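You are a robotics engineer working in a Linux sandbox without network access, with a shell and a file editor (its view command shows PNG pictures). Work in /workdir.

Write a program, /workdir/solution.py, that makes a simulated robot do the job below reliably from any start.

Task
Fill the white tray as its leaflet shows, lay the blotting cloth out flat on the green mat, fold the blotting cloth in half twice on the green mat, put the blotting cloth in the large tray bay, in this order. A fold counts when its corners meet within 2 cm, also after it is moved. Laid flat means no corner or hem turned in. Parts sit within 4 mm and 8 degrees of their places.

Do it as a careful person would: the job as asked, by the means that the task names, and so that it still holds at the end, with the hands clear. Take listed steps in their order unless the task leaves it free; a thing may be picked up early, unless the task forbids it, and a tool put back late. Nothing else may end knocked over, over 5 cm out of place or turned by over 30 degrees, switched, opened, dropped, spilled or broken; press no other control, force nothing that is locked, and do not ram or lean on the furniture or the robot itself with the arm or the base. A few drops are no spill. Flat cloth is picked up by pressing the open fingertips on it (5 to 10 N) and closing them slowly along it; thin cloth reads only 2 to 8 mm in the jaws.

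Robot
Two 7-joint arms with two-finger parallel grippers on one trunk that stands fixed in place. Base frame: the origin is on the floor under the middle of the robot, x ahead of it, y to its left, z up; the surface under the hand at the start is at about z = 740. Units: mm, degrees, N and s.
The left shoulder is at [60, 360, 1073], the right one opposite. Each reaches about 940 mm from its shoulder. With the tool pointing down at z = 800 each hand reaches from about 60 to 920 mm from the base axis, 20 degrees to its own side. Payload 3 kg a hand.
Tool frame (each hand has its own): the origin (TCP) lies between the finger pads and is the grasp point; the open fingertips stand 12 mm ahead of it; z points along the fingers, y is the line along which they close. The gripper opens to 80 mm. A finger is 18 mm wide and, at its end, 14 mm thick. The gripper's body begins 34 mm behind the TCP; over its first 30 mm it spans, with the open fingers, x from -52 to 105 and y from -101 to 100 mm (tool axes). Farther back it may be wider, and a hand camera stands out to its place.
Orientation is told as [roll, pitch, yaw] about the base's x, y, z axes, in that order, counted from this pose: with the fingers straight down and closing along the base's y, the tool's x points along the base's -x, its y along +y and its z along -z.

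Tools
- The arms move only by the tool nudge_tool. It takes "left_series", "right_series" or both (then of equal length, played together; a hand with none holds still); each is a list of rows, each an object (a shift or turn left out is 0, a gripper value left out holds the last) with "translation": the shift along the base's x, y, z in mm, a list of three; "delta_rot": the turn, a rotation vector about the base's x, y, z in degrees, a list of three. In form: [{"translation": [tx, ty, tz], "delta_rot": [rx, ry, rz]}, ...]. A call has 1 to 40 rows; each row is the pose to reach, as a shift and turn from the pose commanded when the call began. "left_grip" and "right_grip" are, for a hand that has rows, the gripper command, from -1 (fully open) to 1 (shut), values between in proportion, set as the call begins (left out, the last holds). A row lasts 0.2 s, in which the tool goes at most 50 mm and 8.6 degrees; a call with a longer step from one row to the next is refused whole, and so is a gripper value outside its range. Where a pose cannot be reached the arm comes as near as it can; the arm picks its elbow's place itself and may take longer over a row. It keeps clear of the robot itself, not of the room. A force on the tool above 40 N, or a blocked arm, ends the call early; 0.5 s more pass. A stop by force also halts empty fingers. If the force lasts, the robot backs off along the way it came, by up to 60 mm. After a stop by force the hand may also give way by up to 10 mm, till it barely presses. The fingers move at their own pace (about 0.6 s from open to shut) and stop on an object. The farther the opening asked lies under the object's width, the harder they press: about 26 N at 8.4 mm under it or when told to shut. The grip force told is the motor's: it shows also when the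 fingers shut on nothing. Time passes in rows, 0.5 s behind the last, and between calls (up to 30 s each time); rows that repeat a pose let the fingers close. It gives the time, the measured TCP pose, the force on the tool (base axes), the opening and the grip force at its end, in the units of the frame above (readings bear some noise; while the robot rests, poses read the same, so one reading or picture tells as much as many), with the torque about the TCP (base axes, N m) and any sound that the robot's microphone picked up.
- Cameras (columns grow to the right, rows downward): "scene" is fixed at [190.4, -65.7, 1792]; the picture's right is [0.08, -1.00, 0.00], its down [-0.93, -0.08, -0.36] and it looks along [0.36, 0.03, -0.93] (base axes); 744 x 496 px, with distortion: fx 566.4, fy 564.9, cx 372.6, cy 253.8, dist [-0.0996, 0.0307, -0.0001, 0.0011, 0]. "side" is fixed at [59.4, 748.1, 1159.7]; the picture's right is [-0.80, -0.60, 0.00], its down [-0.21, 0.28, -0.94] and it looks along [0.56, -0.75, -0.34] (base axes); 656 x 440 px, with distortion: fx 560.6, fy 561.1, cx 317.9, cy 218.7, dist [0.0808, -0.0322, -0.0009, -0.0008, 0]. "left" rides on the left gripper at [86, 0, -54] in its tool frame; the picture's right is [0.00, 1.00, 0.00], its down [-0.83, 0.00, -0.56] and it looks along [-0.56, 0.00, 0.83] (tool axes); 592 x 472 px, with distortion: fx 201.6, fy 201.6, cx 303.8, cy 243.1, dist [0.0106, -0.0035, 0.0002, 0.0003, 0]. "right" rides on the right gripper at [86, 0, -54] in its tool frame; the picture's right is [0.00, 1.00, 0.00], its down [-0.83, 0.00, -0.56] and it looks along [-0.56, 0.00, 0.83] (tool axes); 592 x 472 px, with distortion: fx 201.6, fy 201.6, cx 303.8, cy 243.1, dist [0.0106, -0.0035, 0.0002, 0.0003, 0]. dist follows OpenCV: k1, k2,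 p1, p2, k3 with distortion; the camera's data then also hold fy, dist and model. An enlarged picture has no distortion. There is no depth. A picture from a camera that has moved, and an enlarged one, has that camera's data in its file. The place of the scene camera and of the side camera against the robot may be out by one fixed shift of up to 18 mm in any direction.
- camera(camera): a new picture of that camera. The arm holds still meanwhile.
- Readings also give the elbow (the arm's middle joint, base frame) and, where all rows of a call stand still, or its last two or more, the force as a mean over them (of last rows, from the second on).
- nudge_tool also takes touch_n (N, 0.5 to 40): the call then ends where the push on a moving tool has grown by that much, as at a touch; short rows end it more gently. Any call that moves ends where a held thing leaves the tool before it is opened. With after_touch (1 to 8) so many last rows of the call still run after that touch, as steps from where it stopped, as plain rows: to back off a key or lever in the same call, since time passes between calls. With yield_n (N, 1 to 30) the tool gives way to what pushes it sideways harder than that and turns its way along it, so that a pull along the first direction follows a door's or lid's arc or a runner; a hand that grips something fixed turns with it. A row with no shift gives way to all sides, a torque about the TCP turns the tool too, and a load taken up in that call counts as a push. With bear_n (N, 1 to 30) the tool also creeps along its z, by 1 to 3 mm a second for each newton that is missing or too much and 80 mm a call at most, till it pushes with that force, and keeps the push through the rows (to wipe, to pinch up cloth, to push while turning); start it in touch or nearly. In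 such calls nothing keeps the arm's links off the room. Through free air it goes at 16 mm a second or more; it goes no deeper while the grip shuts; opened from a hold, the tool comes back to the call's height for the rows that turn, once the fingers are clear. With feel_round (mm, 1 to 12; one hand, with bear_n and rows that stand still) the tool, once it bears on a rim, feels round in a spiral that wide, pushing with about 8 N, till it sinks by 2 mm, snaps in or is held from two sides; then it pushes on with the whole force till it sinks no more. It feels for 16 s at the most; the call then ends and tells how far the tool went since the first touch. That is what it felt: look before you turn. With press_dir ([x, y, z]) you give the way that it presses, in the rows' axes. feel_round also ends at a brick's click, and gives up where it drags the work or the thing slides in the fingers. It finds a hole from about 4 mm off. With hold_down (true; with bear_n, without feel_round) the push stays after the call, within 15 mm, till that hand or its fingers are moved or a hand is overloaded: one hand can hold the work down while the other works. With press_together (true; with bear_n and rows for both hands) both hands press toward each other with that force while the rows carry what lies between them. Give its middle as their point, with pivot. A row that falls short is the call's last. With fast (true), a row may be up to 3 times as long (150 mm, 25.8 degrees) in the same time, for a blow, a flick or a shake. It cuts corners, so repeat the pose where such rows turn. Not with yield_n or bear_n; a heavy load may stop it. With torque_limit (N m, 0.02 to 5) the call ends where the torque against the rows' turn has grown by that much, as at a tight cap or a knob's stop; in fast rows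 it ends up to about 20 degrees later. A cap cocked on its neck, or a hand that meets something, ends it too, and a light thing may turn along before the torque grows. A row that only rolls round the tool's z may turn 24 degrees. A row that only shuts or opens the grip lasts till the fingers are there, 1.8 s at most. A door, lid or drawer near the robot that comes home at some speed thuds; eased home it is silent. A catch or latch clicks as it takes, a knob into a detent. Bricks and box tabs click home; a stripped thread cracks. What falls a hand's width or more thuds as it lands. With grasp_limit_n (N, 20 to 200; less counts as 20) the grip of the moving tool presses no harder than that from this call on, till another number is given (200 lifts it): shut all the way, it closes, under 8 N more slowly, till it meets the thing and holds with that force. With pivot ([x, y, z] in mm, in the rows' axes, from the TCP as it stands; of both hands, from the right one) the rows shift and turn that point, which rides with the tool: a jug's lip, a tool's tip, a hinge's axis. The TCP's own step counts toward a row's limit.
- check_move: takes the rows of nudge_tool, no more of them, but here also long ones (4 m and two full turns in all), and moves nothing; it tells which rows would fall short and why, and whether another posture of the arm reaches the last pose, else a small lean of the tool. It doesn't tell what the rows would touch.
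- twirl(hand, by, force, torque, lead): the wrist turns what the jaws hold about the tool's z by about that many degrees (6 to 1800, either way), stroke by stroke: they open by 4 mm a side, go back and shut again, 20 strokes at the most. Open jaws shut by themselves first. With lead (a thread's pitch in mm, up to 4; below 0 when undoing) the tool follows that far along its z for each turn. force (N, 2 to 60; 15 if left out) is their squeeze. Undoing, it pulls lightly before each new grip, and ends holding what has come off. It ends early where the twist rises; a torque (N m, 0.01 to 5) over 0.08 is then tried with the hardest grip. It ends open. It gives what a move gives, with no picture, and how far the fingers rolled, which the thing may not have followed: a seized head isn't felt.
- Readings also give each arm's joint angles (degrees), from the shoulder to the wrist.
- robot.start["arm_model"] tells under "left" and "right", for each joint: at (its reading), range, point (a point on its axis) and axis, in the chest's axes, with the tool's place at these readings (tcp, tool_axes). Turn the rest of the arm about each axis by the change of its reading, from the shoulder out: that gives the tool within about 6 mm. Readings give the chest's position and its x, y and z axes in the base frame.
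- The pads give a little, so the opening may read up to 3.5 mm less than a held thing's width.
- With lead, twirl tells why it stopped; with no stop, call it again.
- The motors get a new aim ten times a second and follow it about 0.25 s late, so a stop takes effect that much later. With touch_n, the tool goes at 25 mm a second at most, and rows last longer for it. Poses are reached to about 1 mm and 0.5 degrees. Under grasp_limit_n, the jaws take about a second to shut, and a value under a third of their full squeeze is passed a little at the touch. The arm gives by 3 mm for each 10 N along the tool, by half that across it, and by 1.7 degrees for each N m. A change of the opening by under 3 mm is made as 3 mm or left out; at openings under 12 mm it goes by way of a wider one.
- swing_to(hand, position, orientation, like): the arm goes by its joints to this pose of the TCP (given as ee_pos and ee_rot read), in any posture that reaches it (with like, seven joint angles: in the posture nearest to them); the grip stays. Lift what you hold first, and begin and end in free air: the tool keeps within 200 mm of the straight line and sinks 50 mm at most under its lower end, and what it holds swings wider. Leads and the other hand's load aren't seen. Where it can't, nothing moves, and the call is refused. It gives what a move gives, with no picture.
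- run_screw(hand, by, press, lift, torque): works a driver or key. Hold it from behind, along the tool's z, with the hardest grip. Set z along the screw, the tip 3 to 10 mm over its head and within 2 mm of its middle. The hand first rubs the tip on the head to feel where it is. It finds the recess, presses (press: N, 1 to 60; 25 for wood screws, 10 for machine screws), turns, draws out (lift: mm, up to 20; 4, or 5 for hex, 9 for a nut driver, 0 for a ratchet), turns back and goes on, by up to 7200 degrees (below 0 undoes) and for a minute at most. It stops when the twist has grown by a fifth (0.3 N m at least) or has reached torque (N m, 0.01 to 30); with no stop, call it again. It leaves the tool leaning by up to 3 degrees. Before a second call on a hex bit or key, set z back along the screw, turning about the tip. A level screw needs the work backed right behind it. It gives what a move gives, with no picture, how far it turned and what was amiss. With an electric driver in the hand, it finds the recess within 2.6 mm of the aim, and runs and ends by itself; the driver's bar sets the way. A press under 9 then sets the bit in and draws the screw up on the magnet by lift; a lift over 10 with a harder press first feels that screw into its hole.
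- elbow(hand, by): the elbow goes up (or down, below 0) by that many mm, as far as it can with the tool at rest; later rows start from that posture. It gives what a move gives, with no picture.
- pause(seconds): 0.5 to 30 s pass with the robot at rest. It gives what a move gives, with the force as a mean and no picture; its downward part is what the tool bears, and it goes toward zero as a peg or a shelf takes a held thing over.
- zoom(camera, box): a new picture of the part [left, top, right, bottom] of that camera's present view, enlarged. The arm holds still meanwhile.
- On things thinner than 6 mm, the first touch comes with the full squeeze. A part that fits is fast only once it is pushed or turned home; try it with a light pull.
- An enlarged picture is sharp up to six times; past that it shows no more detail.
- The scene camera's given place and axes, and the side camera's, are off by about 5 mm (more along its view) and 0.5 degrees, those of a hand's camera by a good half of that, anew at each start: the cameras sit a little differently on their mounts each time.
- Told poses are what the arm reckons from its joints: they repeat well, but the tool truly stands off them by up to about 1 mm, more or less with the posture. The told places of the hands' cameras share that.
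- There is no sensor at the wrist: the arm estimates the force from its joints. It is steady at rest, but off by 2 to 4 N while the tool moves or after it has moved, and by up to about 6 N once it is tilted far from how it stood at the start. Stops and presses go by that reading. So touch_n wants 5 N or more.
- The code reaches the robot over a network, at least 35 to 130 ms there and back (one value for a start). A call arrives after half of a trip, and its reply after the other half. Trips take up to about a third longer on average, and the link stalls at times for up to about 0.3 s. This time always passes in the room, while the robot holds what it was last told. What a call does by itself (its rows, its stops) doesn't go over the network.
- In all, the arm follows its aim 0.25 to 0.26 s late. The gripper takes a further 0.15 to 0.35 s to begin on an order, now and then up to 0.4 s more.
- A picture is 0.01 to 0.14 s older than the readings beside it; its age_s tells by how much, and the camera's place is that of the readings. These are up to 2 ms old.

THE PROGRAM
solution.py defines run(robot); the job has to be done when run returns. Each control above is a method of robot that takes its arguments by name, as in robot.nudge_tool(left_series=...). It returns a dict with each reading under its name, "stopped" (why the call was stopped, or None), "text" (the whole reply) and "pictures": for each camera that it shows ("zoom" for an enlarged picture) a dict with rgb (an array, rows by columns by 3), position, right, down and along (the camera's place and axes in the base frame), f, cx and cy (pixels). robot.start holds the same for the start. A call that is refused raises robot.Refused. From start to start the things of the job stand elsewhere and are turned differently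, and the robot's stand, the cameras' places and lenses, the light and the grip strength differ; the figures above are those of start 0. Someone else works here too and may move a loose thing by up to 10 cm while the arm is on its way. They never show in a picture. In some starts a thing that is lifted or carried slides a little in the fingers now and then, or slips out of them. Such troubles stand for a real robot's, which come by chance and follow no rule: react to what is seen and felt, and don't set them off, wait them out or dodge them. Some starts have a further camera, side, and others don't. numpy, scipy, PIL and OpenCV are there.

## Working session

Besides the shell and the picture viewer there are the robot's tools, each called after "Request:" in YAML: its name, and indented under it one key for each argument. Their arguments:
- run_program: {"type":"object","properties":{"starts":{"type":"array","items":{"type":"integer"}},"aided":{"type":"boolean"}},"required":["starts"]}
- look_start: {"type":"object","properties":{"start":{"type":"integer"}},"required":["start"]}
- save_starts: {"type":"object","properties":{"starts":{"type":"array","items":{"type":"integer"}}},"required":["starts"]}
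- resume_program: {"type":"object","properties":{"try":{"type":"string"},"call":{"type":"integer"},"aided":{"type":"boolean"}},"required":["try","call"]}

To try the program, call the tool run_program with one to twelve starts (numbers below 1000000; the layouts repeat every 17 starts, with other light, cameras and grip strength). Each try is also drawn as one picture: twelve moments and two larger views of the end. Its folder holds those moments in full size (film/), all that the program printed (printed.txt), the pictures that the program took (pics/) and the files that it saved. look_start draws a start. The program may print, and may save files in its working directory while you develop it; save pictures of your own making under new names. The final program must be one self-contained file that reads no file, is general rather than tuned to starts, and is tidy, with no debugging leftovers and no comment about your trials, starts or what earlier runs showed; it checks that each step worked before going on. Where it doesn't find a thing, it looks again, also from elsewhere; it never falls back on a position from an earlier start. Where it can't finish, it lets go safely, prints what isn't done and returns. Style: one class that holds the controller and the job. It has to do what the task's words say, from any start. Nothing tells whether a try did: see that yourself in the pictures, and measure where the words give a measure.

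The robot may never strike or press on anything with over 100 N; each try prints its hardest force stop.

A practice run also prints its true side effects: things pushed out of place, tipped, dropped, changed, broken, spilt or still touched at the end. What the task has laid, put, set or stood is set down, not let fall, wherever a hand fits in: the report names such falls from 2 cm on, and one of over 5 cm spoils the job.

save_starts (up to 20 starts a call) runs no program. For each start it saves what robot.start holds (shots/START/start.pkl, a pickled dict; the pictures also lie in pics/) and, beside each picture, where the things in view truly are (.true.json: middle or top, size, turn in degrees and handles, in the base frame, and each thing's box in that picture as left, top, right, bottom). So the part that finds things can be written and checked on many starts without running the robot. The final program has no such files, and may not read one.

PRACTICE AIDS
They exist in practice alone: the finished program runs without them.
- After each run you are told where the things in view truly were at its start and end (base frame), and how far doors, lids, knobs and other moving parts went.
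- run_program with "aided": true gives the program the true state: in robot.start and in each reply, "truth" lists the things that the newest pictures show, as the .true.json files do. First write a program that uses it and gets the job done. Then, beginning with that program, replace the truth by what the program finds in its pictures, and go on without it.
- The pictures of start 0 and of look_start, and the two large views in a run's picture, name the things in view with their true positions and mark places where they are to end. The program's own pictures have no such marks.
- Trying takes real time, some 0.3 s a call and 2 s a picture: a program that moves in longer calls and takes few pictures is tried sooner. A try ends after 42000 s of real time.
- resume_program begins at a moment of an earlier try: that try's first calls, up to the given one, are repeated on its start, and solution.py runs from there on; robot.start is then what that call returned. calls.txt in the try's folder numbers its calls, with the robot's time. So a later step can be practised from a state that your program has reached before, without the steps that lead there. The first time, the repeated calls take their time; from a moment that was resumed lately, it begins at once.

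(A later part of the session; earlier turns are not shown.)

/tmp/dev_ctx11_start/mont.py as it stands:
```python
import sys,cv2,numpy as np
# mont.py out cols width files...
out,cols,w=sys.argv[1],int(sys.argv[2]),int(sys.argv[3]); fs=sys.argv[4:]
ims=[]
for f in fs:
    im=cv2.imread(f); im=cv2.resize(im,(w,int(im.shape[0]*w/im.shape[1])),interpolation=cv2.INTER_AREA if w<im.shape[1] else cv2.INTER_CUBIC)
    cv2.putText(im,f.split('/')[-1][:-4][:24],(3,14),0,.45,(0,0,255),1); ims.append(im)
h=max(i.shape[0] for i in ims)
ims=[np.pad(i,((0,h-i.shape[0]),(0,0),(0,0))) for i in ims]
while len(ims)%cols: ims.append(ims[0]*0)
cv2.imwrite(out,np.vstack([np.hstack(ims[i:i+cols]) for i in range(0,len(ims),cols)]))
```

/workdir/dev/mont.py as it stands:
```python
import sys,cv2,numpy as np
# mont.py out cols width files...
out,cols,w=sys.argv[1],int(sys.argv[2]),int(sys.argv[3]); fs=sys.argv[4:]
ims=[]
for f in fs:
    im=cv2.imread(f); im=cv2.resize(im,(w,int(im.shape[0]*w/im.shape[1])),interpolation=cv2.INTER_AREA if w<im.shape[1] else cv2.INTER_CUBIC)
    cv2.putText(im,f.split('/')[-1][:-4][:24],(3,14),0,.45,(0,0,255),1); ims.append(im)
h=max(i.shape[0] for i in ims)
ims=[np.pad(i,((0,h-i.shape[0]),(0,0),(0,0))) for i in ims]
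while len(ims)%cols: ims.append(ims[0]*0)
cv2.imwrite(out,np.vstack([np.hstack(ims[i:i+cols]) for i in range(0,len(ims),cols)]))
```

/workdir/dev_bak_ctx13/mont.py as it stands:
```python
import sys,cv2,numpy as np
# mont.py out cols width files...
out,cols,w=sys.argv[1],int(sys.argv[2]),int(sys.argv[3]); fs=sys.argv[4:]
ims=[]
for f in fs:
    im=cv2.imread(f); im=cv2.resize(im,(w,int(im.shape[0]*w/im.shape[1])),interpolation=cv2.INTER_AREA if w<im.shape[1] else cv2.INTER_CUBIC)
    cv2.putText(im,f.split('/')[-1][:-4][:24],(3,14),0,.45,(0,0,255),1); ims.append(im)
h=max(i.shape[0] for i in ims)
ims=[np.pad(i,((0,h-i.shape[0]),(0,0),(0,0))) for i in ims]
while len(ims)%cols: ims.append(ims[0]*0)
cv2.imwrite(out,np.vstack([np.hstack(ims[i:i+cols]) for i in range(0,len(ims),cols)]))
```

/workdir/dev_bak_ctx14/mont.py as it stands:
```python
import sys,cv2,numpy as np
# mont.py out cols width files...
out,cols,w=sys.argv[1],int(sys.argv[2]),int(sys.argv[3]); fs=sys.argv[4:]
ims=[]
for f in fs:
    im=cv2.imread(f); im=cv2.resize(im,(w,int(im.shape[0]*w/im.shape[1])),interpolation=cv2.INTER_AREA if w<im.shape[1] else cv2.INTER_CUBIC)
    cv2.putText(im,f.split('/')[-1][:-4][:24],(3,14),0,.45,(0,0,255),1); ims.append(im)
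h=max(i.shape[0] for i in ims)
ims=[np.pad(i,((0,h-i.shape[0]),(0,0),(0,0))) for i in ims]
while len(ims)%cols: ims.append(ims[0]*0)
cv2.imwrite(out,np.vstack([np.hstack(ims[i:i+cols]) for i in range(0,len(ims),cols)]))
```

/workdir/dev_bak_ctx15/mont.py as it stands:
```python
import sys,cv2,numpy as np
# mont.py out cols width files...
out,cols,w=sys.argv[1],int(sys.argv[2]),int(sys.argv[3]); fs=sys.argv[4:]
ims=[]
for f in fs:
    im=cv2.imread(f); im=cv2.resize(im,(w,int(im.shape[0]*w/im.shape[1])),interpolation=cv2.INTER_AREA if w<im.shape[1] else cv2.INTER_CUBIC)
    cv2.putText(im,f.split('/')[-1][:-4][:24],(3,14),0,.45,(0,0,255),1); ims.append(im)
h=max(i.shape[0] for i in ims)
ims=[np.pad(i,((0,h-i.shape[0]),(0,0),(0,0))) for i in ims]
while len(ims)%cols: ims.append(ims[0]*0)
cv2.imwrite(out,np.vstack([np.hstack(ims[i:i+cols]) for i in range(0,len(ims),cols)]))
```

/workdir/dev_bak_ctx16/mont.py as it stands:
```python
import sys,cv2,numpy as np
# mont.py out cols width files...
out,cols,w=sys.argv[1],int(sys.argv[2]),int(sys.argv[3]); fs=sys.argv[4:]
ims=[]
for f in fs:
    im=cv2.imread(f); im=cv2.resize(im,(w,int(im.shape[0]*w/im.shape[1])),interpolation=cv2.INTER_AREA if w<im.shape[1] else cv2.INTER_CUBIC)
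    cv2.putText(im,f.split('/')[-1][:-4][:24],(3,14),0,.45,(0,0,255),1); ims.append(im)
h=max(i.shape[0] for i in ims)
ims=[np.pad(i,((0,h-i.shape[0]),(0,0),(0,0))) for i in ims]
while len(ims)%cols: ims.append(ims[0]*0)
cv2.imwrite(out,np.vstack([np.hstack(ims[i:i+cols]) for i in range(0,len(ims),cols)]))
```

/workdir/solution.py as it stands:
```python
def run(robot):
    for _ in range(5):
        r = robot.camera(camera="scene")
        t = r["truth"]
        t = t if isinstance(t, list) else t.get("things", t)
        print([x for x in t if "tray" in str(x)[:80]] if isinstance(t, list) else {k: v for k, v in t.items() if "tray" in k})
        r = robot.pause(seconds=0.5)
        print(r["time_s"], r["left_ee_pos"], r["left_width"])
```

Request:
resume_program:
  try: "081_start122"
  call: 34
  aided: true

```text
start 122: the program ran to its end; ended at 75 s after 10 calls; force stops 0; side effects: none; picture: runs/082_start122/film.png
truly, at the start (base frame, mm): build-up tray middle [418.0, -139.0, 752.0], turned 174.0 degrees; welled mixing plate middle [666.0, 179.0, 747.0], turned 90.0 degrees; rinsing cup middle [685.0, 291.0, 765.0], turned 95.0 degrees; build-up brush middle [669.0, 133.0, 759.0], turned 117.0 degrees; blotting cloth middle [404.0, 193.0, 743.0], its own corners [[260.0, 232.0, 741.0], [279.0, 105.0, 741.0], [535.0, 93.0, 741.0], [487.0, 123.0, 752.0]], 59% lying open; green mat top [455.0, -355.0, 740.0], turned -90.0 degrees; large tray bay top [413.0, -193.0, 744.0], turned 174.0 degrees; incisor section middle [701.0, -286.0, 763.0], turned -90.0 degrees; premolar die middle [700.0, -244.0, 760.0], turned -90.0 degrees; molar die middle [700.0, -328.0, 760.0], turned -90.0 degrees; premolar section middle [700.0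, -203.0, 762.0], turned -90.0 degrees; single molar section middle [745.0, -286.0, 762.0], turned -90.0 degrees; canine die middle [745.0, -244.0, 760.0], turned -90.0 degrees; canine section middle [745.0, -328.0, 763.0], turned -90.0 degrees; double molar section middle [745.0, -202.0, 762.0], turned -90.0 degrees; die rack middle [745.0, -265.0, 753.0], turned -90.0 degrees
truly, at the end (base frame, mm): build-up tray middle [378.0, -93.0, 752.0], turned 175.0 degrees; welled mixing plate middle [666.0, 179.0, 747.0], turned 90.0 degrees; rinsing cup middle [685.0, 291.0, 765.0], turned 95.0 degrees; build-up brush middle [669.0, 133.0, 759.0], turned 117.0 degrees; blotting cloth middle [404.0, 193.0, 743.0], its own corners [[260.0, 232.0, 741.0], [279.0, 105.0, 741.0], [535.0, 93.0, 741.0], [487.0, 123.0, 752.0]], 59% lying open; green mat top [455.0, -355.0, 740.0], turned -90.0 degrees; large tray bay top [373.0, -147.0, 744.0], turned 175.0 degrees; premolar section middle [700.0, -203.0, 762.0], turned -90.0 degrees; premolar die middle [700.0, -244.0, 760.0], turned -90.0 degrees; incisor section middle [701.0, -286.0, 763.0], turned -90.0 degrees; molar die middle [700.0, -328.0, 760.0], turned -90.0 degrees; wooden brush rest middle [645.0, -23.0, 752.0], turned -90.0 degrees; double molar section middle [745.0, -202.0, 762.0], turned -90.0 degrees; canine die middle [745.0, -244.0, 760.0], turned -90.0 degrees; die rack middle [745.0, -265.0, 753.0], turned -90.0 degrees; single molar section middle [745.0, -286.0, 762.0], turned -90.0 degrees
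[{'name': 'build-up tray', 'centre': [380.0, -96.0, 752.0], 'size': [204.0, 310.0, 25.0], 'yaw': 175.0, 'tilt': 0, 'foot_top_z': [740.0, 765.0]}, {'name': 'large tray bay', 'top': [375.0, -149.0, 744.0], 'size': [192.0, 190.0], 'yaw': 175.0}]
70.8 [511.9, -207.9, 810.3] 23.8
[{'name': 'build-up tray', 'centre': [378.0, -93.0, 752.0], 'size': [204.0, 310.0, 25.0], 'yaw': 175.0, 'tilt': 0, 'foot_top_z': [740.0, 765.0]}, {'name': 'large tray bay', 'top': [373.0, -147.0, 744.0], 'size': [192.0, 190.0], 'yaw': 175.0}]
72.0 [511.9, -207.9, 810.2] 23.8
[{'name': 'build-up tray', 'centre': [378.0, -93.0, 752.0], 'size': [204.0, 310.0, 25.0], 'yaw': 175.0, 'tilt': 0, 'foot_top_z': [740.0, 765.0]}, {'name': 'large tray bay', 'top': [373.0, -147.0, 744.0], 'size': [192.0, 190.0], 'yaw': 175.0}]
73.1 [511.9, -207.9, 810.2] 23.8
[{'name': 'build-up tray', 'centre': [378.0, -93.0, 752.0], 'size': [204.0, 310.0, 25.0], 'yaw': 175.0, 'tilt': 0, 'foot_top_z': [740.0, 765.0]}, {'name': 'large tray bay', 'top': [373.0, -147.0, 744.0], 'size': [192.0, 190.0], 'yaw': 175.0}]
74.3 [511.9, -207.9, 810.2] 23.8
[{'name': 'build-up tray', 'centre': [378.0, -93.0, 752.0], 'size': [204.0, 310.0, 25.0], 'yaw': 175.0, 'tilt': 0, 'foot_top_z': [740.0, 765.0]}, {'name': 'large tray bay', 'top': [373.0, -147.0, 744.0], 'size': [192.0, 190.0], 'yaw': 175.0}]
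75.4 [511.9, -207.9, 810.2] 23.8
```

```bash
cd /workdir; cp sol_081.py solution.py; cat runs/081_start123/printed.txt; ls runs/081_start123/pics/*.png | xargs -n1 basename | tail -32 | tr '\n' ' '; grep -n "def take_corner" solution.py; sed -n '/def fold_over/,/def __init__/p' solution.py
```

```text
Trying again: the hands did not get to the cloth.
Trying again: the hands did not get to the cloth.
Trying again: the hands did not get to the cloth.
Trying again: the hands did not get to the cloth.
Trying again: the hands did not get to the cloth.
Stopped: the cloth did not lie as it should. Not done: lay the cloth out flat, fold it once, fold it a second time, put it in the bay.
176_left.png 186_zoom.png 188_right.png 223_zoom.png 225_right.png 236_right.png 258_zoom.png 262_zoom.png 263_zoom.png 264_zoom.png 265_zoom.png 266_zoom.png 274_zoom.png 275_zoom.png 276_zoom.png 277_zoom.png 278_zoom.png 283_zoom.png 284_zoom.png 285_zoom.png 286_zoom.png 287_zoom.png 293_zoom.png 294_zoom.png 295_zoom.png 296_zoom.png 297_zoom.png 304_zoom.png 305_zoom.png 306_zoom.png 307_zoom.png 308_zoom.png 1457:    def take_corner(self, hand):
    def fold_over(self):
        """Second fold: the right hand turns the strip's left end over like a page, onto its right end."""
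        near_left, near_right, far_right, far_left = self.corners(self.cloth)
        along = unit(near_right + far_right - near_left - far_left)

        def ends(share):
            return (self.edge_point(near_left + (far_left - near_left) * share, -along),
                    self.edge_point(near_right + (far_right - near_right) * share, along))

        left, right = ends(END_SHARE)
        start, stop = END_PINCH - 6, norm(right - left) - END_PINCH - 6
        radius = (stop - END_PINCH + 4) / 2 - 6
        way = [(start + 3, 14), (start + 18, 30), (start + 50, 62), (stop - radius - 20, radius - 4)]
        way += [(stop - radius * (1 - np.sin(a)), max(12, radius * np.cos(a))) for a in np.radians(range(0, 91, 15))]
        self.take_end("right", left, along)
        course = unit(right - left + np.cross(along, UP))
        goals = [self.tips("right", left + course * s + UP * z, heading(along) + 90) for s, z in way]
        self.carry_cloth([{"right": pose} for pose in self.route("right", goals, 10)])
        self.spread_jaws("right", left + course * stop + UP * 1.5, along, 64)
        for share in (0.68, 0.28):
            self.stroke("right", ends(share)[1] - along * (END_PINCH + 44) + UP * 0.5, along, 80)

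    # ---------------------------------------------------------------- putting the cloth away

    def way_into_bay(self, hand, yaw):
        """The heading at which to lay the packet in the bay, and the bay's middle."""
        tray, parts = self.things["tray"], self.obstacles("tray")
        bay = carry(tray, [*BAY, TRAY_FLOOR])

        def cost(angle):
            end, ridge = (bay - toward(angle) * (PACKET_HALF - depth) for depth in (CORNER_DEPTH - 8, RIDGE_DEPTH + 7))
            poses = (self.tips(hand, end + UP * 2, angle), self.tips(hand, ridge, angle),
                     self.pinning(hand, ridge, -toward(angle), 64))
            return (abs(wrap(angle - yaw)) + 10 * max(0, abs(self.roll(hand, end, angle)) - 130)
                    + 30 * norm(yaw_and_lean(poses[0][1])[1])
                    + 50 * max(0, 8 - min(clearance(pose, 64, parts) for pose in poses)))

        return min(heading(tray[1][:, 0]) + np.array([45, 135, 225, 315]), key=cost), bay

    def take_corner(self, hand):
        """Lift the packet by its open corner, where all four layers end; returns the way it points."""
        _, corner, _, opposite = self.corners(self.cloth)
        inward = unit(opposite - corner)
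        yaw, lean = heading(inward), inward[:2] * CORNER_PITCH
        view = self.reach_cloth({hand: self.tips(hand, corner + inward * CORNER_DEPTH, yaw, 80, lean)}, 80)[hand]
        spot, sides = corner + inward * CORNER_DEPTH, (toward(yaw - 45), toward(yaw + 45))
        for side, across in (sides, sides[::-1]):
            spot = spot - across * edge_shift(view, corner + side * 16, -across)
        point, rot = self.tips(hand, spot, yaw, 80, lean)
        self.press({hand: (point, rot)}, 0.8)
        for opening in (64, 48, 32, 16):
            self.slide({hand: (point - UP * 0.8, rot)}, 3, opening)
        self.shut_on_cloth([hand])
        way = [spot + inward * 80 * k * k + UP * (4 + (PACKET_HANG + 75) * k) for k in ease(np.arange(1, 17) / 16)]
        self.carry_cloth([{hand: self.tips(hand, point, yaw, 0, lean)} for point in way])
        return yaw

    def lay_packet(self, hand, corner, inward):
        """Lay the hanging packet down so that the held corner comes to lie at that point.

        The hand lands low and going a little backward, so that the cloth is slack when it is let go.
        """
        start = corner + inward * (CORNER_DEPTH + PACKET_HANG + 4)
        landing = [(PACKET_HANG + s, z) for s, z in ((14, 12), (19, 8), (16, 4), (10, 2), (4, 2))]
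        way = [start - inward * s + UP * z for s, z in self.laying_way(PACKET_HANG, 30, 18) + landing]
        self.carry_cloth([{hand: self.tips(hand, point, heading(inward), 0, inward[:2] * CORNER_PITCH)}
                          for point in [way[0] + UP * 5] + way])
        self.grip([hand], 64, 4)
        self.shift([hand], UP * 45, 15)

    def smooth_corner(self, hand, corner, inward):
        """Flatten the ridge that the jaws have left: spread it sideways, then stroke it toward the corner."""
        point, rot = self.tips(hand, corner + inward * RIDGE_DEPTH + UP * 0.3, heading(inward))
        self.move({hand: (point + UP * 50, rot)}, 20, opening=44)
        self.press({hand: (point, rot)}, 0)
        for back, opening in ((5, 56), (10, 68), (15, 80)):
            self.slide({hand: (point + inward * back, rot)}, 2, opening)
        self.shift([hand], UP * 50, 12)
        self.stroke(hand, corner + inward * (RIDGE_DEPTH + 10) + UP, -inward, 64)

    def carry_packet(self, hand, point, angle):
        """Carry the hanging packet over a point, smoothly and high enough to clear the tray's parts."""
        over = self.tips(hand, at_height(point, BENCH + PACKET_HANG + 79), angle, 0, toward(angle)[:2] * CORNER_PITCH)
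        way = self.between(hand, self.aim[hand], over, ease(np.arange(1, 19) / 18))
        self.carry_cloth([{hand: pose} for pose in way])

    def put_away(self):
        """Carry the packet to the bay, see that the tray still stands there, and lay the packet in it."""
        hand = "right"
        angle = self.take_corner(hand)
        for before in (60, 100, 20, 60):
            angle, bay = self.way_into_bay(hand, angle)
            self.carry_packet(hand, bay - toward(angle) * before, angle)
            with suppress(RuntimeError):
                if self.still_there(self.look(hand), "tray"):
                    break
        angle, bay = self.way_into_bay(hand, angle)
        corner = bay - toward(angle) * (PACKET_HALF + 8)
        self.carry_packet(hand, bay + toward(angle) * (PACKET_HALF + 50), angle)
        self.lay_packet(hand, corner, toward(angle))
        self.smooth_corner(hand, corner, toward(angle))

    # ---------------------------------------------------------------- the job

    def __init__(self, robot):
```

```bash
cd /workdir/runs/081_start123/pics; python3 /workdir/dev/mont.py /tmp/a.png 2 760 223_zoom.png 225_right.png 236_right.png 258_zoom.png
```

```text
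(no output)
```

View /tmp/a.png

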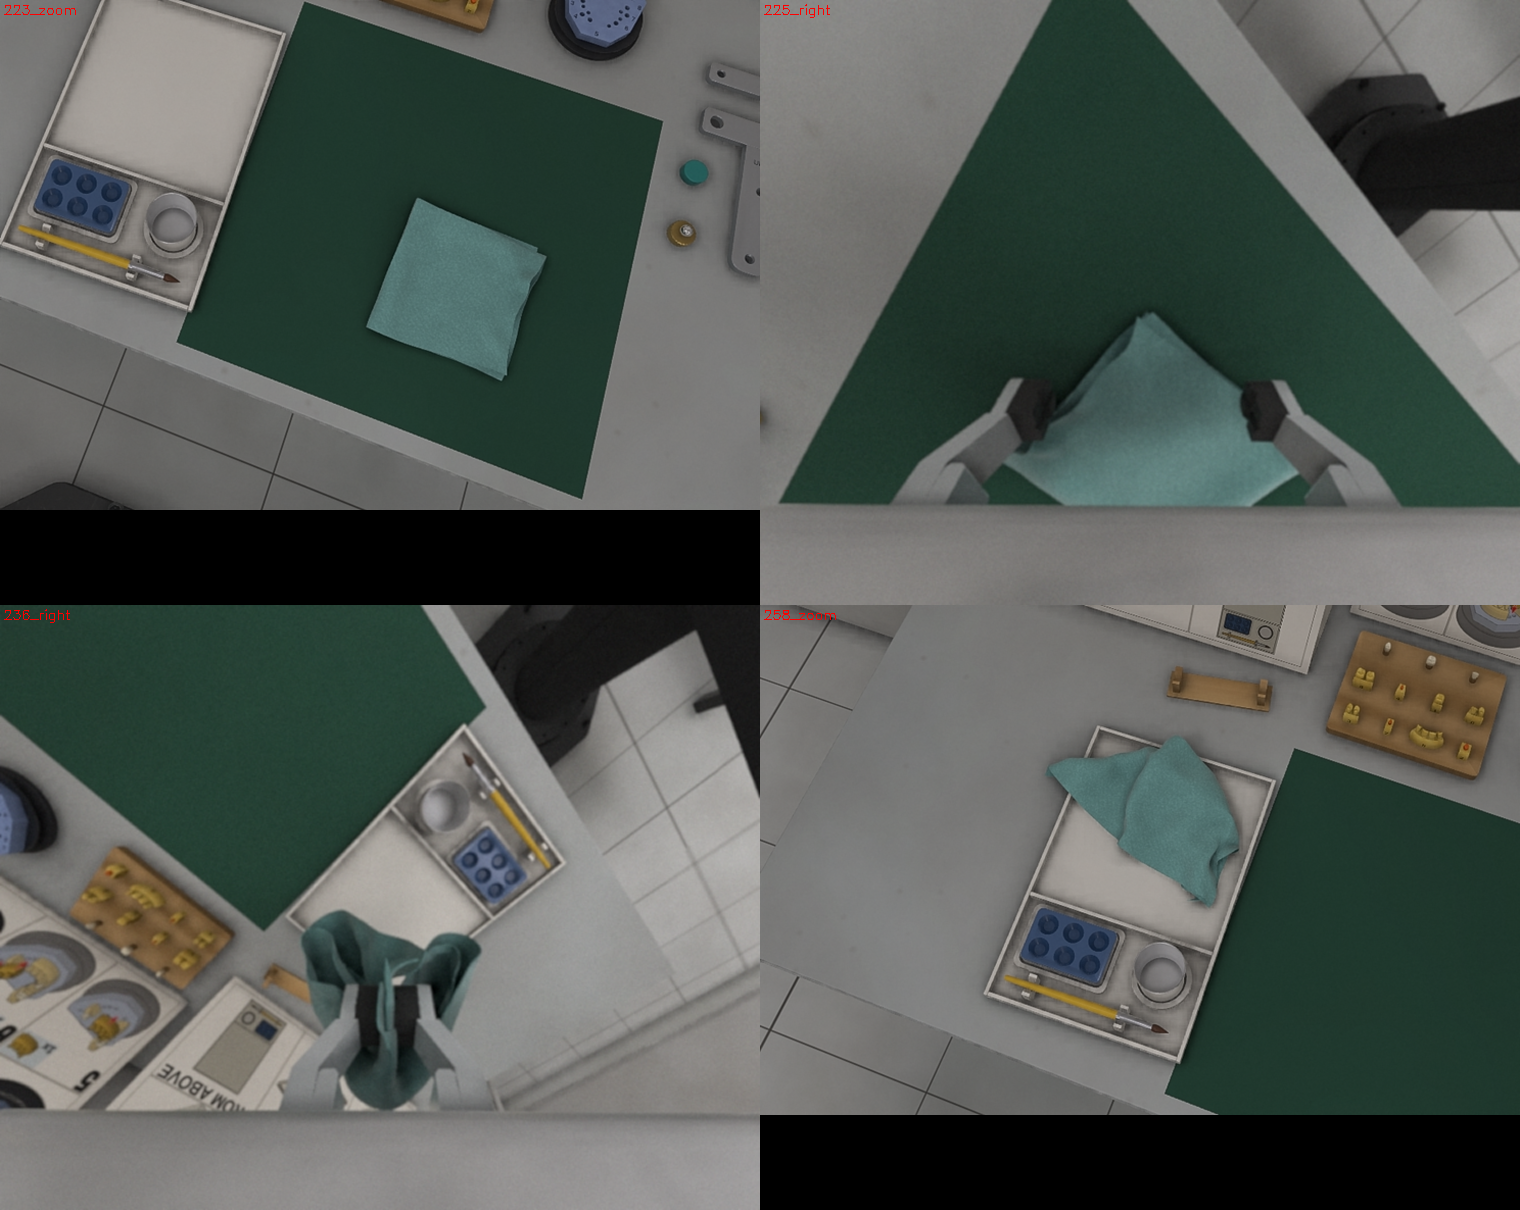

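```bash
cd /workdir; cat dev/emb.py; cat dev/mk.sh; cat dev/t_rep.py; cat dev/t_log.py; sed -n '/def __init__/,/def cloth_stage/p' solution.py; tail -62 runs/081_start123/calls.txt | head -0; awk '$1>=176 && $1<=222' runs/081_start123/calls.txt | tr '\n' ';'
```

```text
import sys,pickle,base64,zlib
S=[]
for run in sys.argv[1:]:
    d=pickle.load(open(f'/workdir/runs/{run}/job.pkl','rb')); d['key']=list(d.pop('overview')['position']); S.append(d)
open('/workdir/dev/t_emb.py','w').write(f'''    def restore(self):
        import pickle,base64,zlib
        S=pickle.loads(zlib.decompress(base64.b64decode({base64.b64encode(zlib.compress(pickle.dumps(S)))!r})))
        self.overview=self.robot.camera(camera='scene')['pictures']['scene']
        self.__dict__.update(min(S,key=lambda d:norm(np.subtract(d['key'],self.overview['position']))))
''')
#!/bin/bash
# mk.sh [test file]: build solution.py; the test file is appended inside the class (overrides)
cd /workdir/dev
{ cat p0_head.py p1_shapes.py p3_vision.py; echo 'class Job:'; cat p2_motion.py p4_look.py p6_parts.py p5_cloth.py p7_main.py; [ -n "$1" ] && { echo '    _run, _play = run, play'; cat t_log.py t_emb.py; for f in "$@"; do cat ../$f; done; }; printf '\n\ndef run(robot):\n    Job(robot).run()\n'; } > ../solution.py
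cd ..; python3 -m py_compile solution.py && wc -l solution.py
    def rep(self,tag):
        import pickle
        t=self.tr().get('blotting cloth'); K=np.array(self.corners(self.cloth))
        I=lambda a:str(np.round(a).astype(int).tolist()).replace(' ','')
        self.kept=getattr(self,'kept',[])+[(tag,self.cloth,t)]; pickle.dump((self.kept,self.things,self.errors,self.white),open('kept.pkl','wb')); pickle.dump({k:getattr(self,k) for k in ('things','errors','white','overview','tray_home','filled')},open('job.pkl','wb'))
        seen=I([norm(K[i]-K[(i+1)%4]) for i in range(4)])
        if t is None: return print('S',tag,seen)
        C=np.array(t['own_corners'],float); D=np.linalg.norm(C[:,None]-C,axis=2)
        if self.stage==0:
            print('S',tag,t['lies_open'],round(area(self.cloth)/270**2,3),I([corner_angle(self.cloth,c) for c in K]),'z',t['top_z'])
            self.order=[int(np.argmin(np.linalg.norm(C-K[i],axis=1))) for i in (2,1,0,3)]
        elif self.stage==1:
            C=C[self.order]; print('S',tag,I(C[1]-C[0]),I(C[2]-C[3]),seen)
        else:
            C=C[self.order]; print('S',tag,'GAP',round(D.max()),I(C[1:]-C[0]),seen,t['top_z'])
    def stage_log(self):
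        s=self._cs(); self.rep(s); return s
    def play(self,paths,opening=None,**o):
        r=self._play(paths,opening,**o)
        if not r and 'touch_n' not in o:
            import inspect
            print('STOP',[f.function for f in inspect.stack()[1:4] if f.function not in('move','shift','w','run','<module>')][:2],str(self.state['stopped'])[68:80] or self.state['stopped'],end=' ')
        return r
    NM={'tray':'build-up tray','plate':'welled mixing plate','cup':'rinsing cup','brush':'build-up brush','rest':'wooden brush rest','cloth':'blotting cloth'}
    def tr(self):
        return {t['name']:t for t in self.robot.camera(camera='scene').get('truth',[])}
    def wrap_log(self,name,f):
        g=getattr(self,name)
        def w(*a,**k):
            r=g(*a,**k); m=f(r,*a,**k)
            if m: print(m)
            return r
        setattr(self,name,w)
    def log_parts(self):
        np.set_printoptions(suppress=True,precision=1)
        def err(t):
            T=self.tr().get(self.NM[t]); p=self.things[t]
            return None if T is None else (local(p,T['centre'])-[0,0,{'plate':7.5,'cup':25}.get(t,0)]).round(1).tolist()
        self.wrap_log('measure_brush',lambda r:(e:=err('brush')) and norm(e)>1.3 and f"mb {e}")
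        self.wrap_log('rake',lambda r,t,*a:f"rake {t} {r}")
        self.wrap_log('plan',lambda r,t,p:f"plan {t} none" if r is None else t=='brush' and f"plan {r[0][0]} s{-(r[2][0]-[0,0,8])@r[2][1][:,0]:.0f} lean{yaw_and_lean(r[1][1])[1].round().tolist()}")
        def off(r,t,*a):
            p=chain(inverse(self.things['tray']),self.things[t])[0]-PLACES[t]
            return (1.5<norm(p[:2])<30) and f"off {t} {p.round(1).tolist()} err {err(t)}"
        self.wrap_log('misplaced',off)
    def end_parts(self):
        T=self.tr(); tr=T['build-up tray']; tr=placed(*tr['centre'][:2],tr['yaw'])
        print('END',[(local(tr,T[self.NM[k]]['centre'])-PLACES[k]-[0,0,{'plate':7.5,'cup':25}.get(k,0)]).round().astype(int).tolist() for k in PLACES if self.NM[k] in T],self.state['time_s'])
    def rep(self,tag):
        """truth of the cloth after see_cloth"""
        import pickle
        t=self.tr().get('blotting cloth'); C=np.array(t['own_corners'],float); D=np.linalg.norm(C[:,None]-C,axis=2); K=np.array(self.corners(self.cloth))
        self.kept=getattr(self,'kept',[])+[(tag,self.cloth,t)]; pickle.dump((self.kept,self.things,self.errors,self.white),open('kept.pkl','wb')); pickle.dump({k:getattr(self,k) for k in ('things','errors','white','overview','tray_home','filled')},open('job.pkl','wb'))
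        I=lambda a:str(np.round(a).astype(int).tolist()).replace(' ','')
        seen=I([norm(K[i]-K[i-1]) for i in range(4)])
        if tag=='flat': print(tag,t['lies_open'],seen,round(area(self.cloth)/270**2,3),'z',t['top_z'])
        elif tag=='strip': print(tag,I(C[0]-C[3]) if D[0,3]<D[0,1] else I(C[0]-C[1]),I(C[1]-C[2]) if D[0,3]<D[0,1] else I(C[3]-C[2]),seen)
        else: print(tag,round(D.max()),I(C-[*C.mean(0)[:2],BENCH]),seen,t['top_z'])
    def __init__(self, robot):
        self.robot, self.state = robot, robot.start
        self.aim = {hand: self.pose(hand) for hand in HANDS}
        self.shoulder = {"left": np.array([60.0, 360.0, 1073.0]), "right": np.array([60.0, -360.0, 1073.0])}
        self.errors = {camera: np.zeros(6) for camera in ("scene", *HANDS)}
        self.white, self.things, self.scene, self.filled = {}, {}, [], []
        self.overview, self.tray_home, self.cloth, self.rest_shifted = None, None, None, False
        self.at_cloth, self.stage, self.laid_away, self.doubted = [], 0, True, np.zeros(3)
        self.troubles = (RuntimeError, ValueError, robot.Refused)

    def let_go(self):
        """Set down on the mat what cloth the hands still hold, and take them away."""
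        self.aim = {hand: self.pose(hand) for hand in HANDS}
        hands = [hand for hand in self.at_cloth if 0.8 < self.width(hand) < 20]
        self.at_cloth = []
        if hands:
            middle = np.mean([self.aim[hand][0] for hand in hands], axis=0)
            if middle[2] > BENCH + 80:
                self.shift(hands, at_height(self.cloth_place(), middle[2]) - middle - [60, 0, 0], 15)
            height = middle[2] - BENCH - TIP - 12
            self.shift(hands, [height / 2, 0, -height], 10)
            self.grip(hands, 50, 3)
        self.park()

    def attempt(self, step, *arguments):
        """Try a step; where it goes wrong, say so and let go."""
        try:
            return step(*arguments)
        except self.troubles as trouble:
            print(f"Trying again: {trouble}.")
            self.let_go()
            return None

    def cloth_stage(self):
176 347.2 s nudge_tool;177 348.2 s nudge_tool;178 349.7 s nudge_tool;179 351.3 s nudge_tool;180 354.3 s nudge_tool;181 356.9 s nudge_tool;182 358.4 s nudge_tool;183 359.3 s nudge_tool;184 361.2 s nudge_tool;185 362.2 s nudge_tool;186 363.2 s nudge_tool;187 364.8 s nudge_tool;188 367.9 s nudge_tool;189 368.0 s zoom;190 371.9 s nudge_tool;191 372.0 s camera;192 374.0 s nudge_tool;193 375.1 s nudge_tool;194 377.4 s nudge_tool;195 379.5 s nudge_tool;196 380.7 s nudge_tool;197 386.3 s nudge_tool;198 387.1 s nudge_tool;199 390.9 s nudge_tool;200 395.1 s nudge_tool;201 395.1 s camera;202 399.4 s nudge_tool;203 406.0 s nudge_tool;204 408.2 s nudge_tool;205 409.4 s nudge_tool;206 410.8 s nudge_tool;207 413.4 s nudge_tool;208 414.6 s nudge_tool;209 415.8 s nudge_tool;210 417.0 s nudge_tool;211 418.6 s nudge_tool;212 423.0 s nudge_tool;213 425.6 s nudge_tool;214 426.5 s nudge_tool;215 427.7 s nudge_tool;216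 429.2 s nudge_tool;217 430.7 s nudge_tool;218 432.3 s nudge_tool;219 436.7 s nudge_tool;220 442.2 s swing_to;221 442.3 s zoom;222 447.8 s nudge_tool;
```

```bash
cd /workdir; sed -n '/---- holding cloth/,/def fold_over/p' solution.py
```

```text
    # ---------------------------------------------------------------- holding cloth

    def tips(self, hand, point, yaw, opening=0.0, lean=(0.0, 0.0)):
        """The pose that puts the fingertips at a point, leaning outward if the reach demands it."""
        rot = self.leaned(hand, point + UP * TIP, yaw, lean, spare=8.0)[1]
        tcp = point - TIP * rot[:, 2]
        return tcp + UP * (point[2] - lowest((tcp, rot), opening)[0]), rot

    def level_tips(self, hand, point, yaw, opening):
        """As tips, but with both fingertips at one height: the hand leans only across its jaws."""
        for pitch in sorted(range(-30, 31, 2), key=abs):
            rot = tool_rot(yaw, pitch * toward(yaw)[:2])
            tcp = point - TIP * rot[:, 2]
            pose = tcp + UP * (point[2] - lowest((tcp, rot), opening)[0]), rot
            if self.spare_reach(hand, pose) > 4:
                break
        return pose

    def press(self, poses, depth):
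        """Lower hands to their poses and by that depth beyond, so slowly at the end that they don't knock."""
        heights = np.linspace(8, -depth, int((8 + depth) / 2.5) + 2)
        paths = {h: self.route(h, [(point + UP * 10, rot)], 8) + [(point + UP * z, rot) for z in heights]
                 for h, (point, rot) in poses.items()}
        if not self.play(paths) and any(self.pose(h)[0][2] > point[2] + 4 for h, (point, _) in poses.items()):
            raise RuntimeError("something stopped the hands on their way down")

    def slide(self, goals, step, opening=None):
        """Move fingertips that bear on the mat. They may jar, which ends a call, so go on from there."""
        if not any(self.move(goals, step, opening=opening) for _ in range(4)):
            raise RuntimeError("the fingertips did not slide")

    def reach_cloth(self, poses, opening):
        """Bring open fingertips over their poses and see that the cloth is still there; returns the hands' views."""
        for hand, (point, rot) in poses.items():
            if not self.travel({hand: (point + UP * 24, rot)}, opening=opening):
                raise RuntimeError("the hands did not get to the cloth")
        views = {hand: self.look(hand) for hand in poses}
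        for view in views.values():
            self.check_cloth(view)
        return views

    def shut_on_cloth(self, hands):
        self.at_cloth = list(hands)
        self.grip(hands, 0)
        self.grip(hands, 0)
        if not self.holds_cloth(hands):
            raise RuntimeError("the cloth was not caught")

    def line_grasp(self, right, left, inset=0.0):
        """Poses for both hands near the ends of a line across the cloth, or by that inset beside it."""
        along = unit(left - right)
        inward = np.cross(UP, along) * inset
        return {"right": self.level_tips("right", right + inward + along * PINCH_SIDE, heading(along), PINCH),
                "left": self.level_tips("left", left + inward - along * PINCH_SIDE, heading(-along), PINCH)}

    def pinch(self, poses):
        """Pinch one layer of cloth with both hands."""
        self.press(poses, 3.5)
        self.shut_on_cloth(HANDS)

    def holds_cloth(self, hands):
        return all(self.width(hand) > 0.8 for hand in hands)

    def carry_cloth(self, steps):
        """Lead the hands through poses, step by step, and check that they still hold the cloth."""
        hands = list(steps[0])
        for _ in range(3):
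            self.play({h: [step[h] for step in steps] for h in hands})
            if not self.holds_cloth(hands):
                raise RuntimeError("the cloth left the fingers")
            gaps = [max(norm(self.pose(h)[0] - step[h][0]) for h in hands) for step in steps]
            if gaps[-1] < 8:
                return
            steps = steps[int(np.argmin(gaps)):]
            self.raise_elbows(hands)
        raise RuntimeError("the arms could not follow the cloth's way")

    def trailing(self, hand, point, yaw, opening=0.0, lean=(0.0, 0.0)):
        """As tips, but near the arm's own base the hand leans so that its wrist stays farther out."""
        out = (point - self.shoulder[hand])[:2]
        return self.tips(hand, point, yaw, opening, lean - unit(out) * np.clip(0.15 * (440 - norm(out)), 0, 34))

    def pair(self, middle, angle, span, lean=(0.0, 0.0), opening=0.0):
        """Both hands on a level line of that heading, the left one ahead, their cameras outward."""
        half = toward(angle) * span / 2
        return {"left": self.trailing("left", middle + half, angle + 180, opening),
                "right": self.trailing("right", middle - half, angle, opening, lean)}

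    @staticmethod
    def laying_way(hang, drag, last):
        """Way (ahead, up) of the fingertips that lays down cloth hanging from them, its far end at 0.

        The end touches down earlier and is dragged to its place, which keeps its hem from turning in.
        """
        count = int((hang + drag) / 10)
        way = [(-drag - 20, hang + 48), (-drag - 16, hang + 34), (-drag - 9, hang + 21)]
        return way + [((hang + 4) * k - drag * (1 - k) ** 2, last + (hang + 12 - last) * (1 - k))
                      for k in np.arange(count + 1) / count]

    # ---------------------------------------------------------------- laying the cloth out

    def cloth_place(self):
        """Middle of the flat cloth on the mat: at easy reach, and as far left as the tray allows."""
        mat = self.things["mat"]
        tray = local(mat, carry(self.things["tray"], SOLIDS["tray"]))
        left = np.clip(tray[:, 1].min() - 32, CLOTH + 8 - MAT_SIZE[1] / 2, MAT_SIZE[1] / 2 - 15)
        room = (MAT_SIZE[0] - CLOTH) / 2 - 14
        return carry(mat, [np.clip(485 - mat[0][0], -room, room - 24), left - CLOTH / 2, 0])

    def shortfall(self, edge, ahead, square, span):
        """By how much the hands must stop short of a line on the mat, so that the left one clears the tray."""
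        points = carry(self.things["tray"], FULL_TRAY)
        for short in (0, 30, 50, 70):
            pose = self.pair(edge - ahead * short, square, span)["left"]
            if clearance(pose, PINCH, points) > 5 and lowest(pose, PINCH)[1] > BENCH + 18:
                break
        return short

    def cloth_edge(self):
        """The corners to lift the cloth by, and how far beside their line to pinch.

        That is its right edge; once it is on the mat, the edge opposite to the one last held.
        """
        near_left, near_right, far_right, far_left = self.corners(self.cloth)
        inset = PINCH / 2 + HEM
        if local(self.things["mat"], near_right)[1] > 60:
            return near_right, far_right, inset
        return (near_right, near_left, -inset) if self.laid_away else (far_right, far_left, inset)

    def lift_edge(self, right, left, inset):
        """Lift the cloth by the edge between two corners; returns the point midway between the fingertips."""
        angle, poses = heading(left - right), self.line_grasp(right, left, inset)
        self.reach_cloth(poses, PINCH)
        self.pinch(poses)
        held = {h: at_height(carry(self.aim[h], [0, 0, TIP]), BENCH + 6) for h in HANDS}
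        first_span, forward = norm(held["left"] - held["right"]), max(0.0, 510 - held["right"][0])
        lean, steps = np.array([5, 18]) * (angle < 45), []
        for k in ease(np.arange(1, 25) / 24):
            turned, span = angle + (90 - angle) * k, first_span + (EDGE_SPAN - first_span) * min(1, 3 * k)
            middle = held["right"] + toward(turned) * span / 2 + [forward * k, 0, (EDGE_HANG + 85) * k]
            steps.append(self.pair(middle, turned, span, lean * min(1, 6 * k, 2 - 2 * k)))
        self.carry_cloth(steps)
        self.raise_elbows()
        return middle

    def lay_out(self, middle, away):
        """Lay the cloth that hangs from both hands on the mat, going away from the robot or toward it."""
        ahead, beside = self.things["mat"][1].T[:2] * [[1 if away else -1], [1]]
        square, touch = heading(beside), self.cloth_place() - ahead * (CLOTH / 2 + 15 * (not away))
        touch = touch - ahead * self.shortfall(touch + ahead * (EDGE_HANG + 4), ahead, square, EDGE_SPAN)
        spare = touch[0] - 290 if away else 890 - norm((touch + beside * EDGE_SPAN / 2 - self.shoulder["left"])[:2])
        way = [touch + ahead * s + UP * z for s, z in self.laying_way(EDGE_HANG, np.clip(spare, 10, 100), 11)]
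        over = at_height(way[0], middle[2])
        self.carry_cloth([self.pair(middle + (over - middle) * [k ** 2, k, k], 90 + (square - 90) * k, EDGE_SPAN)
                          for k in ease(np.arange(1, 25) / 24)])
        self.raise_elbows()
        self.carry_cloth([self.pair(point, square, EDGE_SPAN) for point in [(over + way[0]) / 2] + way])
        self.laid_away, edge = away, touch + ahead * EDGE_HANG
        for opening in (0, 14, 28, 42):
            poses = self.pair(edge - ahead * opening / 2 - UP * 2, square, EDGE_SPAN, opening=opening)
            self.move(poses, 3.5, opening=opening)
        self.shift(HANDS, UP * 30, 10)
        self.park(["left"])
        for side, pull in ((1, 46), (-1, 28)):
            spot = edge - ahead * 9 + beside * side * EDGE_SPAN / 2
            self.draw_hem(spot, ahead * pull + beside * side * 3, square, 0)

    def draw_hem(self, spot, by, yaw, opening):
        """Draw the cloth along with the right hand's fingertips on its hem."""
        self.travel({"right": self.tips("right", spot + UP * 28, yaw)}, BENCH + 60, opening=opening)
        self.press({"right": self.tips("right", spot, yaw)}, 2)
        self.slide({"right": self.tips("right", spot + by - UP * 2, yaw)}, 5)
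        self.shift(["right"], UP * 50, 15)

    def draw_onto_mat(self):
        """Draw the laid cloth by the hem opposite to where it overhangs, until it lies on the mat."""
        centre, axes = self.things["mat"]
        ways = np.vstack([axes.T[:2], -axes.T[:2]])
        for _ in range(4):
            outline = self.see_cloth(self.cloth_place())
            lacks = ways @ (centre - outline).T - np.tile(MAT_SIZE, 2)[:, None] / 2 + [[6], [1], [1], [1]]
            worst = lacks.max(axis=1).argmax()
            if lacks[worst].max() <= 0:
                return
            way, across, middle = ways[worst], np.cross(UP, ways[worst]), np.mean(self.corners(outline), axis=0)
            aside = np.clip(np.average((outline - middle) @ across, weights=lacks[worst].clip(0)), -60, 60)
            right, left = (self.edge_point(middle + across * (aside + s), way) - way * 10 for s in (-47, 47))
            by = way * (lacks[worst].max() + (19 if worst == 0 else 10))
            self.draw_hem((left + right) / 2, by, heading(left - right) - 90, 80)

    # ---------------------------------------------------------------- folding

    @staticmethod
    def end_grasp(edge, along, tilt=END_TILT):
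        """The pose that takes both layers at a strip's end: one finger on them, one on the mat beyond."""
        return edge + along * (END_PINCH / 2 - 4) + UP * TIP, tool_rot(heading(along) + 90, along[:2] * tilt)

    def strip_place(self, middle, beside):
        """Where the middle of the strip's open edge is to lie, so that a hand fits at its left end."""
        mat, ahead, points = self.things["mat"], np.cross(beside, UP), self.obstacles()
        nearest = max(410.0, mat[0][0] - MAT_SIZE[0] / 2 + 55)

        def cost(place):
            left, right = place + beside * (CLOTH / 2 + 4), place - beside * (CLOTH / 2 + 4)
            gap = min(beyond_tray(self.things["tray"], line(left, left + ahead * CLOTH / 2)[:, :3]).min() - 3,
                      clearance(self.end_grasp(left + ahead * CLOTH / 2 * END_SHARE, -beside), END_PINCH, points))
            over = -MAT_SIZE[1] / 2 - local(mat, right)[1]
            return (5 * max(0, 6 - gap) + max(0, over + 25) * 0.3 + max(0, over + 8)
                    + 0.05 * abs((place - middle) @ beside) + 0.08 * abs(place[0] - nearest - 10))

        return min((middle + ahead * (x - middle[0]) + beside * y
                    for x in nearest + np.arange(-20, 51, 10) for y in range(-40, 31, 2)), key=cost)

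    def fold_across(self):
        """First fold: both hands lift the cloth's middle line and lay it down away from the robot."""
        near_left, near_right, far_right, far_left = self.corners(self.cloth)
        left, right = (near_left + far_left) / 2, (near_right + far_right) / 2
        angle = heading(left - right)
        left, right = self.edge_point(left, toward(angle)), self.edge_point(right, -toward(angle))
        view = self.reach_cloth(self.line_grasp(right, left), PINCH)["right"]
        for corner, outward in ((near_right, toward(angle + 90)), (far_right, toward(angle - 90))):
            right = right + outward * edge_shift(view, corner + toward(angle) * 12, outward) / 2
        self.pinch(self.line_grasp(right, left))
        middle, span = (left + right) / 2, norm(left - right) - 2 * PINCH_SIDE
        hang, (ahead, beside) = (CLOTH - PINCH) / 2, self.things["mat"][1].T[:2]
        place, square = self.strip_place(middle, beside), heading(beside)
        way = [place + ahead * s + UP * z for s, z in self.laying_way(hang, 20, 9) + [(hang + 10, 6)]]
        rise = way[0] - middle
        self.carry_cloth([self.pair(middle + rise * [k ** 3, k ** 3, k] + UP * 6 * (1 - k),
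                                    angle + (square - angle) * k ** 3, span) for k in ease(np.arange(1, 15) / 14)]
                         + [self.pair(point, square, span) for point in way])
        self.grip(HANDS, 24, 3)
        self.move({h: [(self.aim[h][0] + ahead * s + UP * z, self.aim[h][1]) for s, z in ((18, 8), (30, 45))]
                   for h in HANDS}, 12)

    def load(self, hand):
        """Force and torque on a hand at rest."""
        self.play({hand: [self.aim[hand]] * 3})
        return np.r_[self.state[hand + "_wrist_force"], self.state[hand + "_ft_torque"]]

    def take_end(self, hand, edge, along):
        """Take both layers at the strip's end: the finger on the mat pushes them against the other."""
        tilt = END_TILT
        self.reach_cloth({hand: self.end_grasp(edge, along)}, END_PINCH)
        for _ in range(4):
            point, rot = self.end_grasp(edge, along, tilt)
            self.move({hand: [(point + UP * 12, rot), (point + UP * 5, rot)]}, 6)
            free = self.load(hand)
            self.move({hand: (point - UP * 5, rot)}, 2.5)
            load = self.load(hand) - free
            lever = 1000 * np.cross(along, UP) @ load[3:] / max(load[2], 8.0)
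            if -18 < lever < 15:
                break
            tilt = np.clip(tilt + 0.015 * (lever + 2), 0.5, 2.4)
        self.play({hand: [(point - UP * 5 + along * (END_PINCH / 2 - 2) * k, rot) for k in (0.1, 0.45, 0.8, 1, 1, 1)]},
                  0, grasp_limit_n=40)
        self.shut_on_cloth([hand])

    def pinning(self, hand, pin, along, opening=0.0):
        """The pose in which one fingertip stays on a point while the other, a little raised, moves off along."""
        yaw = min(heading(along) + np.array([90, -90]), key=lambda yaw: abs(self.roll(hand, pin, yaw)))
        rot = tool_rot(yaw, along[:2] * 4)
        return pin - TIP * rot[:, 2] + rot[:, 1] * np.sign(rot[:, 1] @ along) * opening / 2, rot

    def spread_jaws(self, hand, pin, along, widest):
        """Hold the cloth down with one finger while the other smooths it out."""
        self.press({hand: self.pinning(hand, pin, along)}, 0)
        for opening in range(16, widest + 1, 16):
            self.move({hand: self.pinning(hand, pin, along, opening)}, 4, opening=opening)
        self.shift([hand], UP * 50, 12)

    def stroke(self, hand, pin, along, widest):
        """Shut the jaws over a point of the cloth, and smooth it out from there."""
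        self.move({hand: [self.aim[hand]] * 3 + [self.pinning(hand, pin + UP * 50, along)]}, 20, opening=0)
        self.spread_jaws(hand, pin, along, widest)

    def fold_over(self):
```

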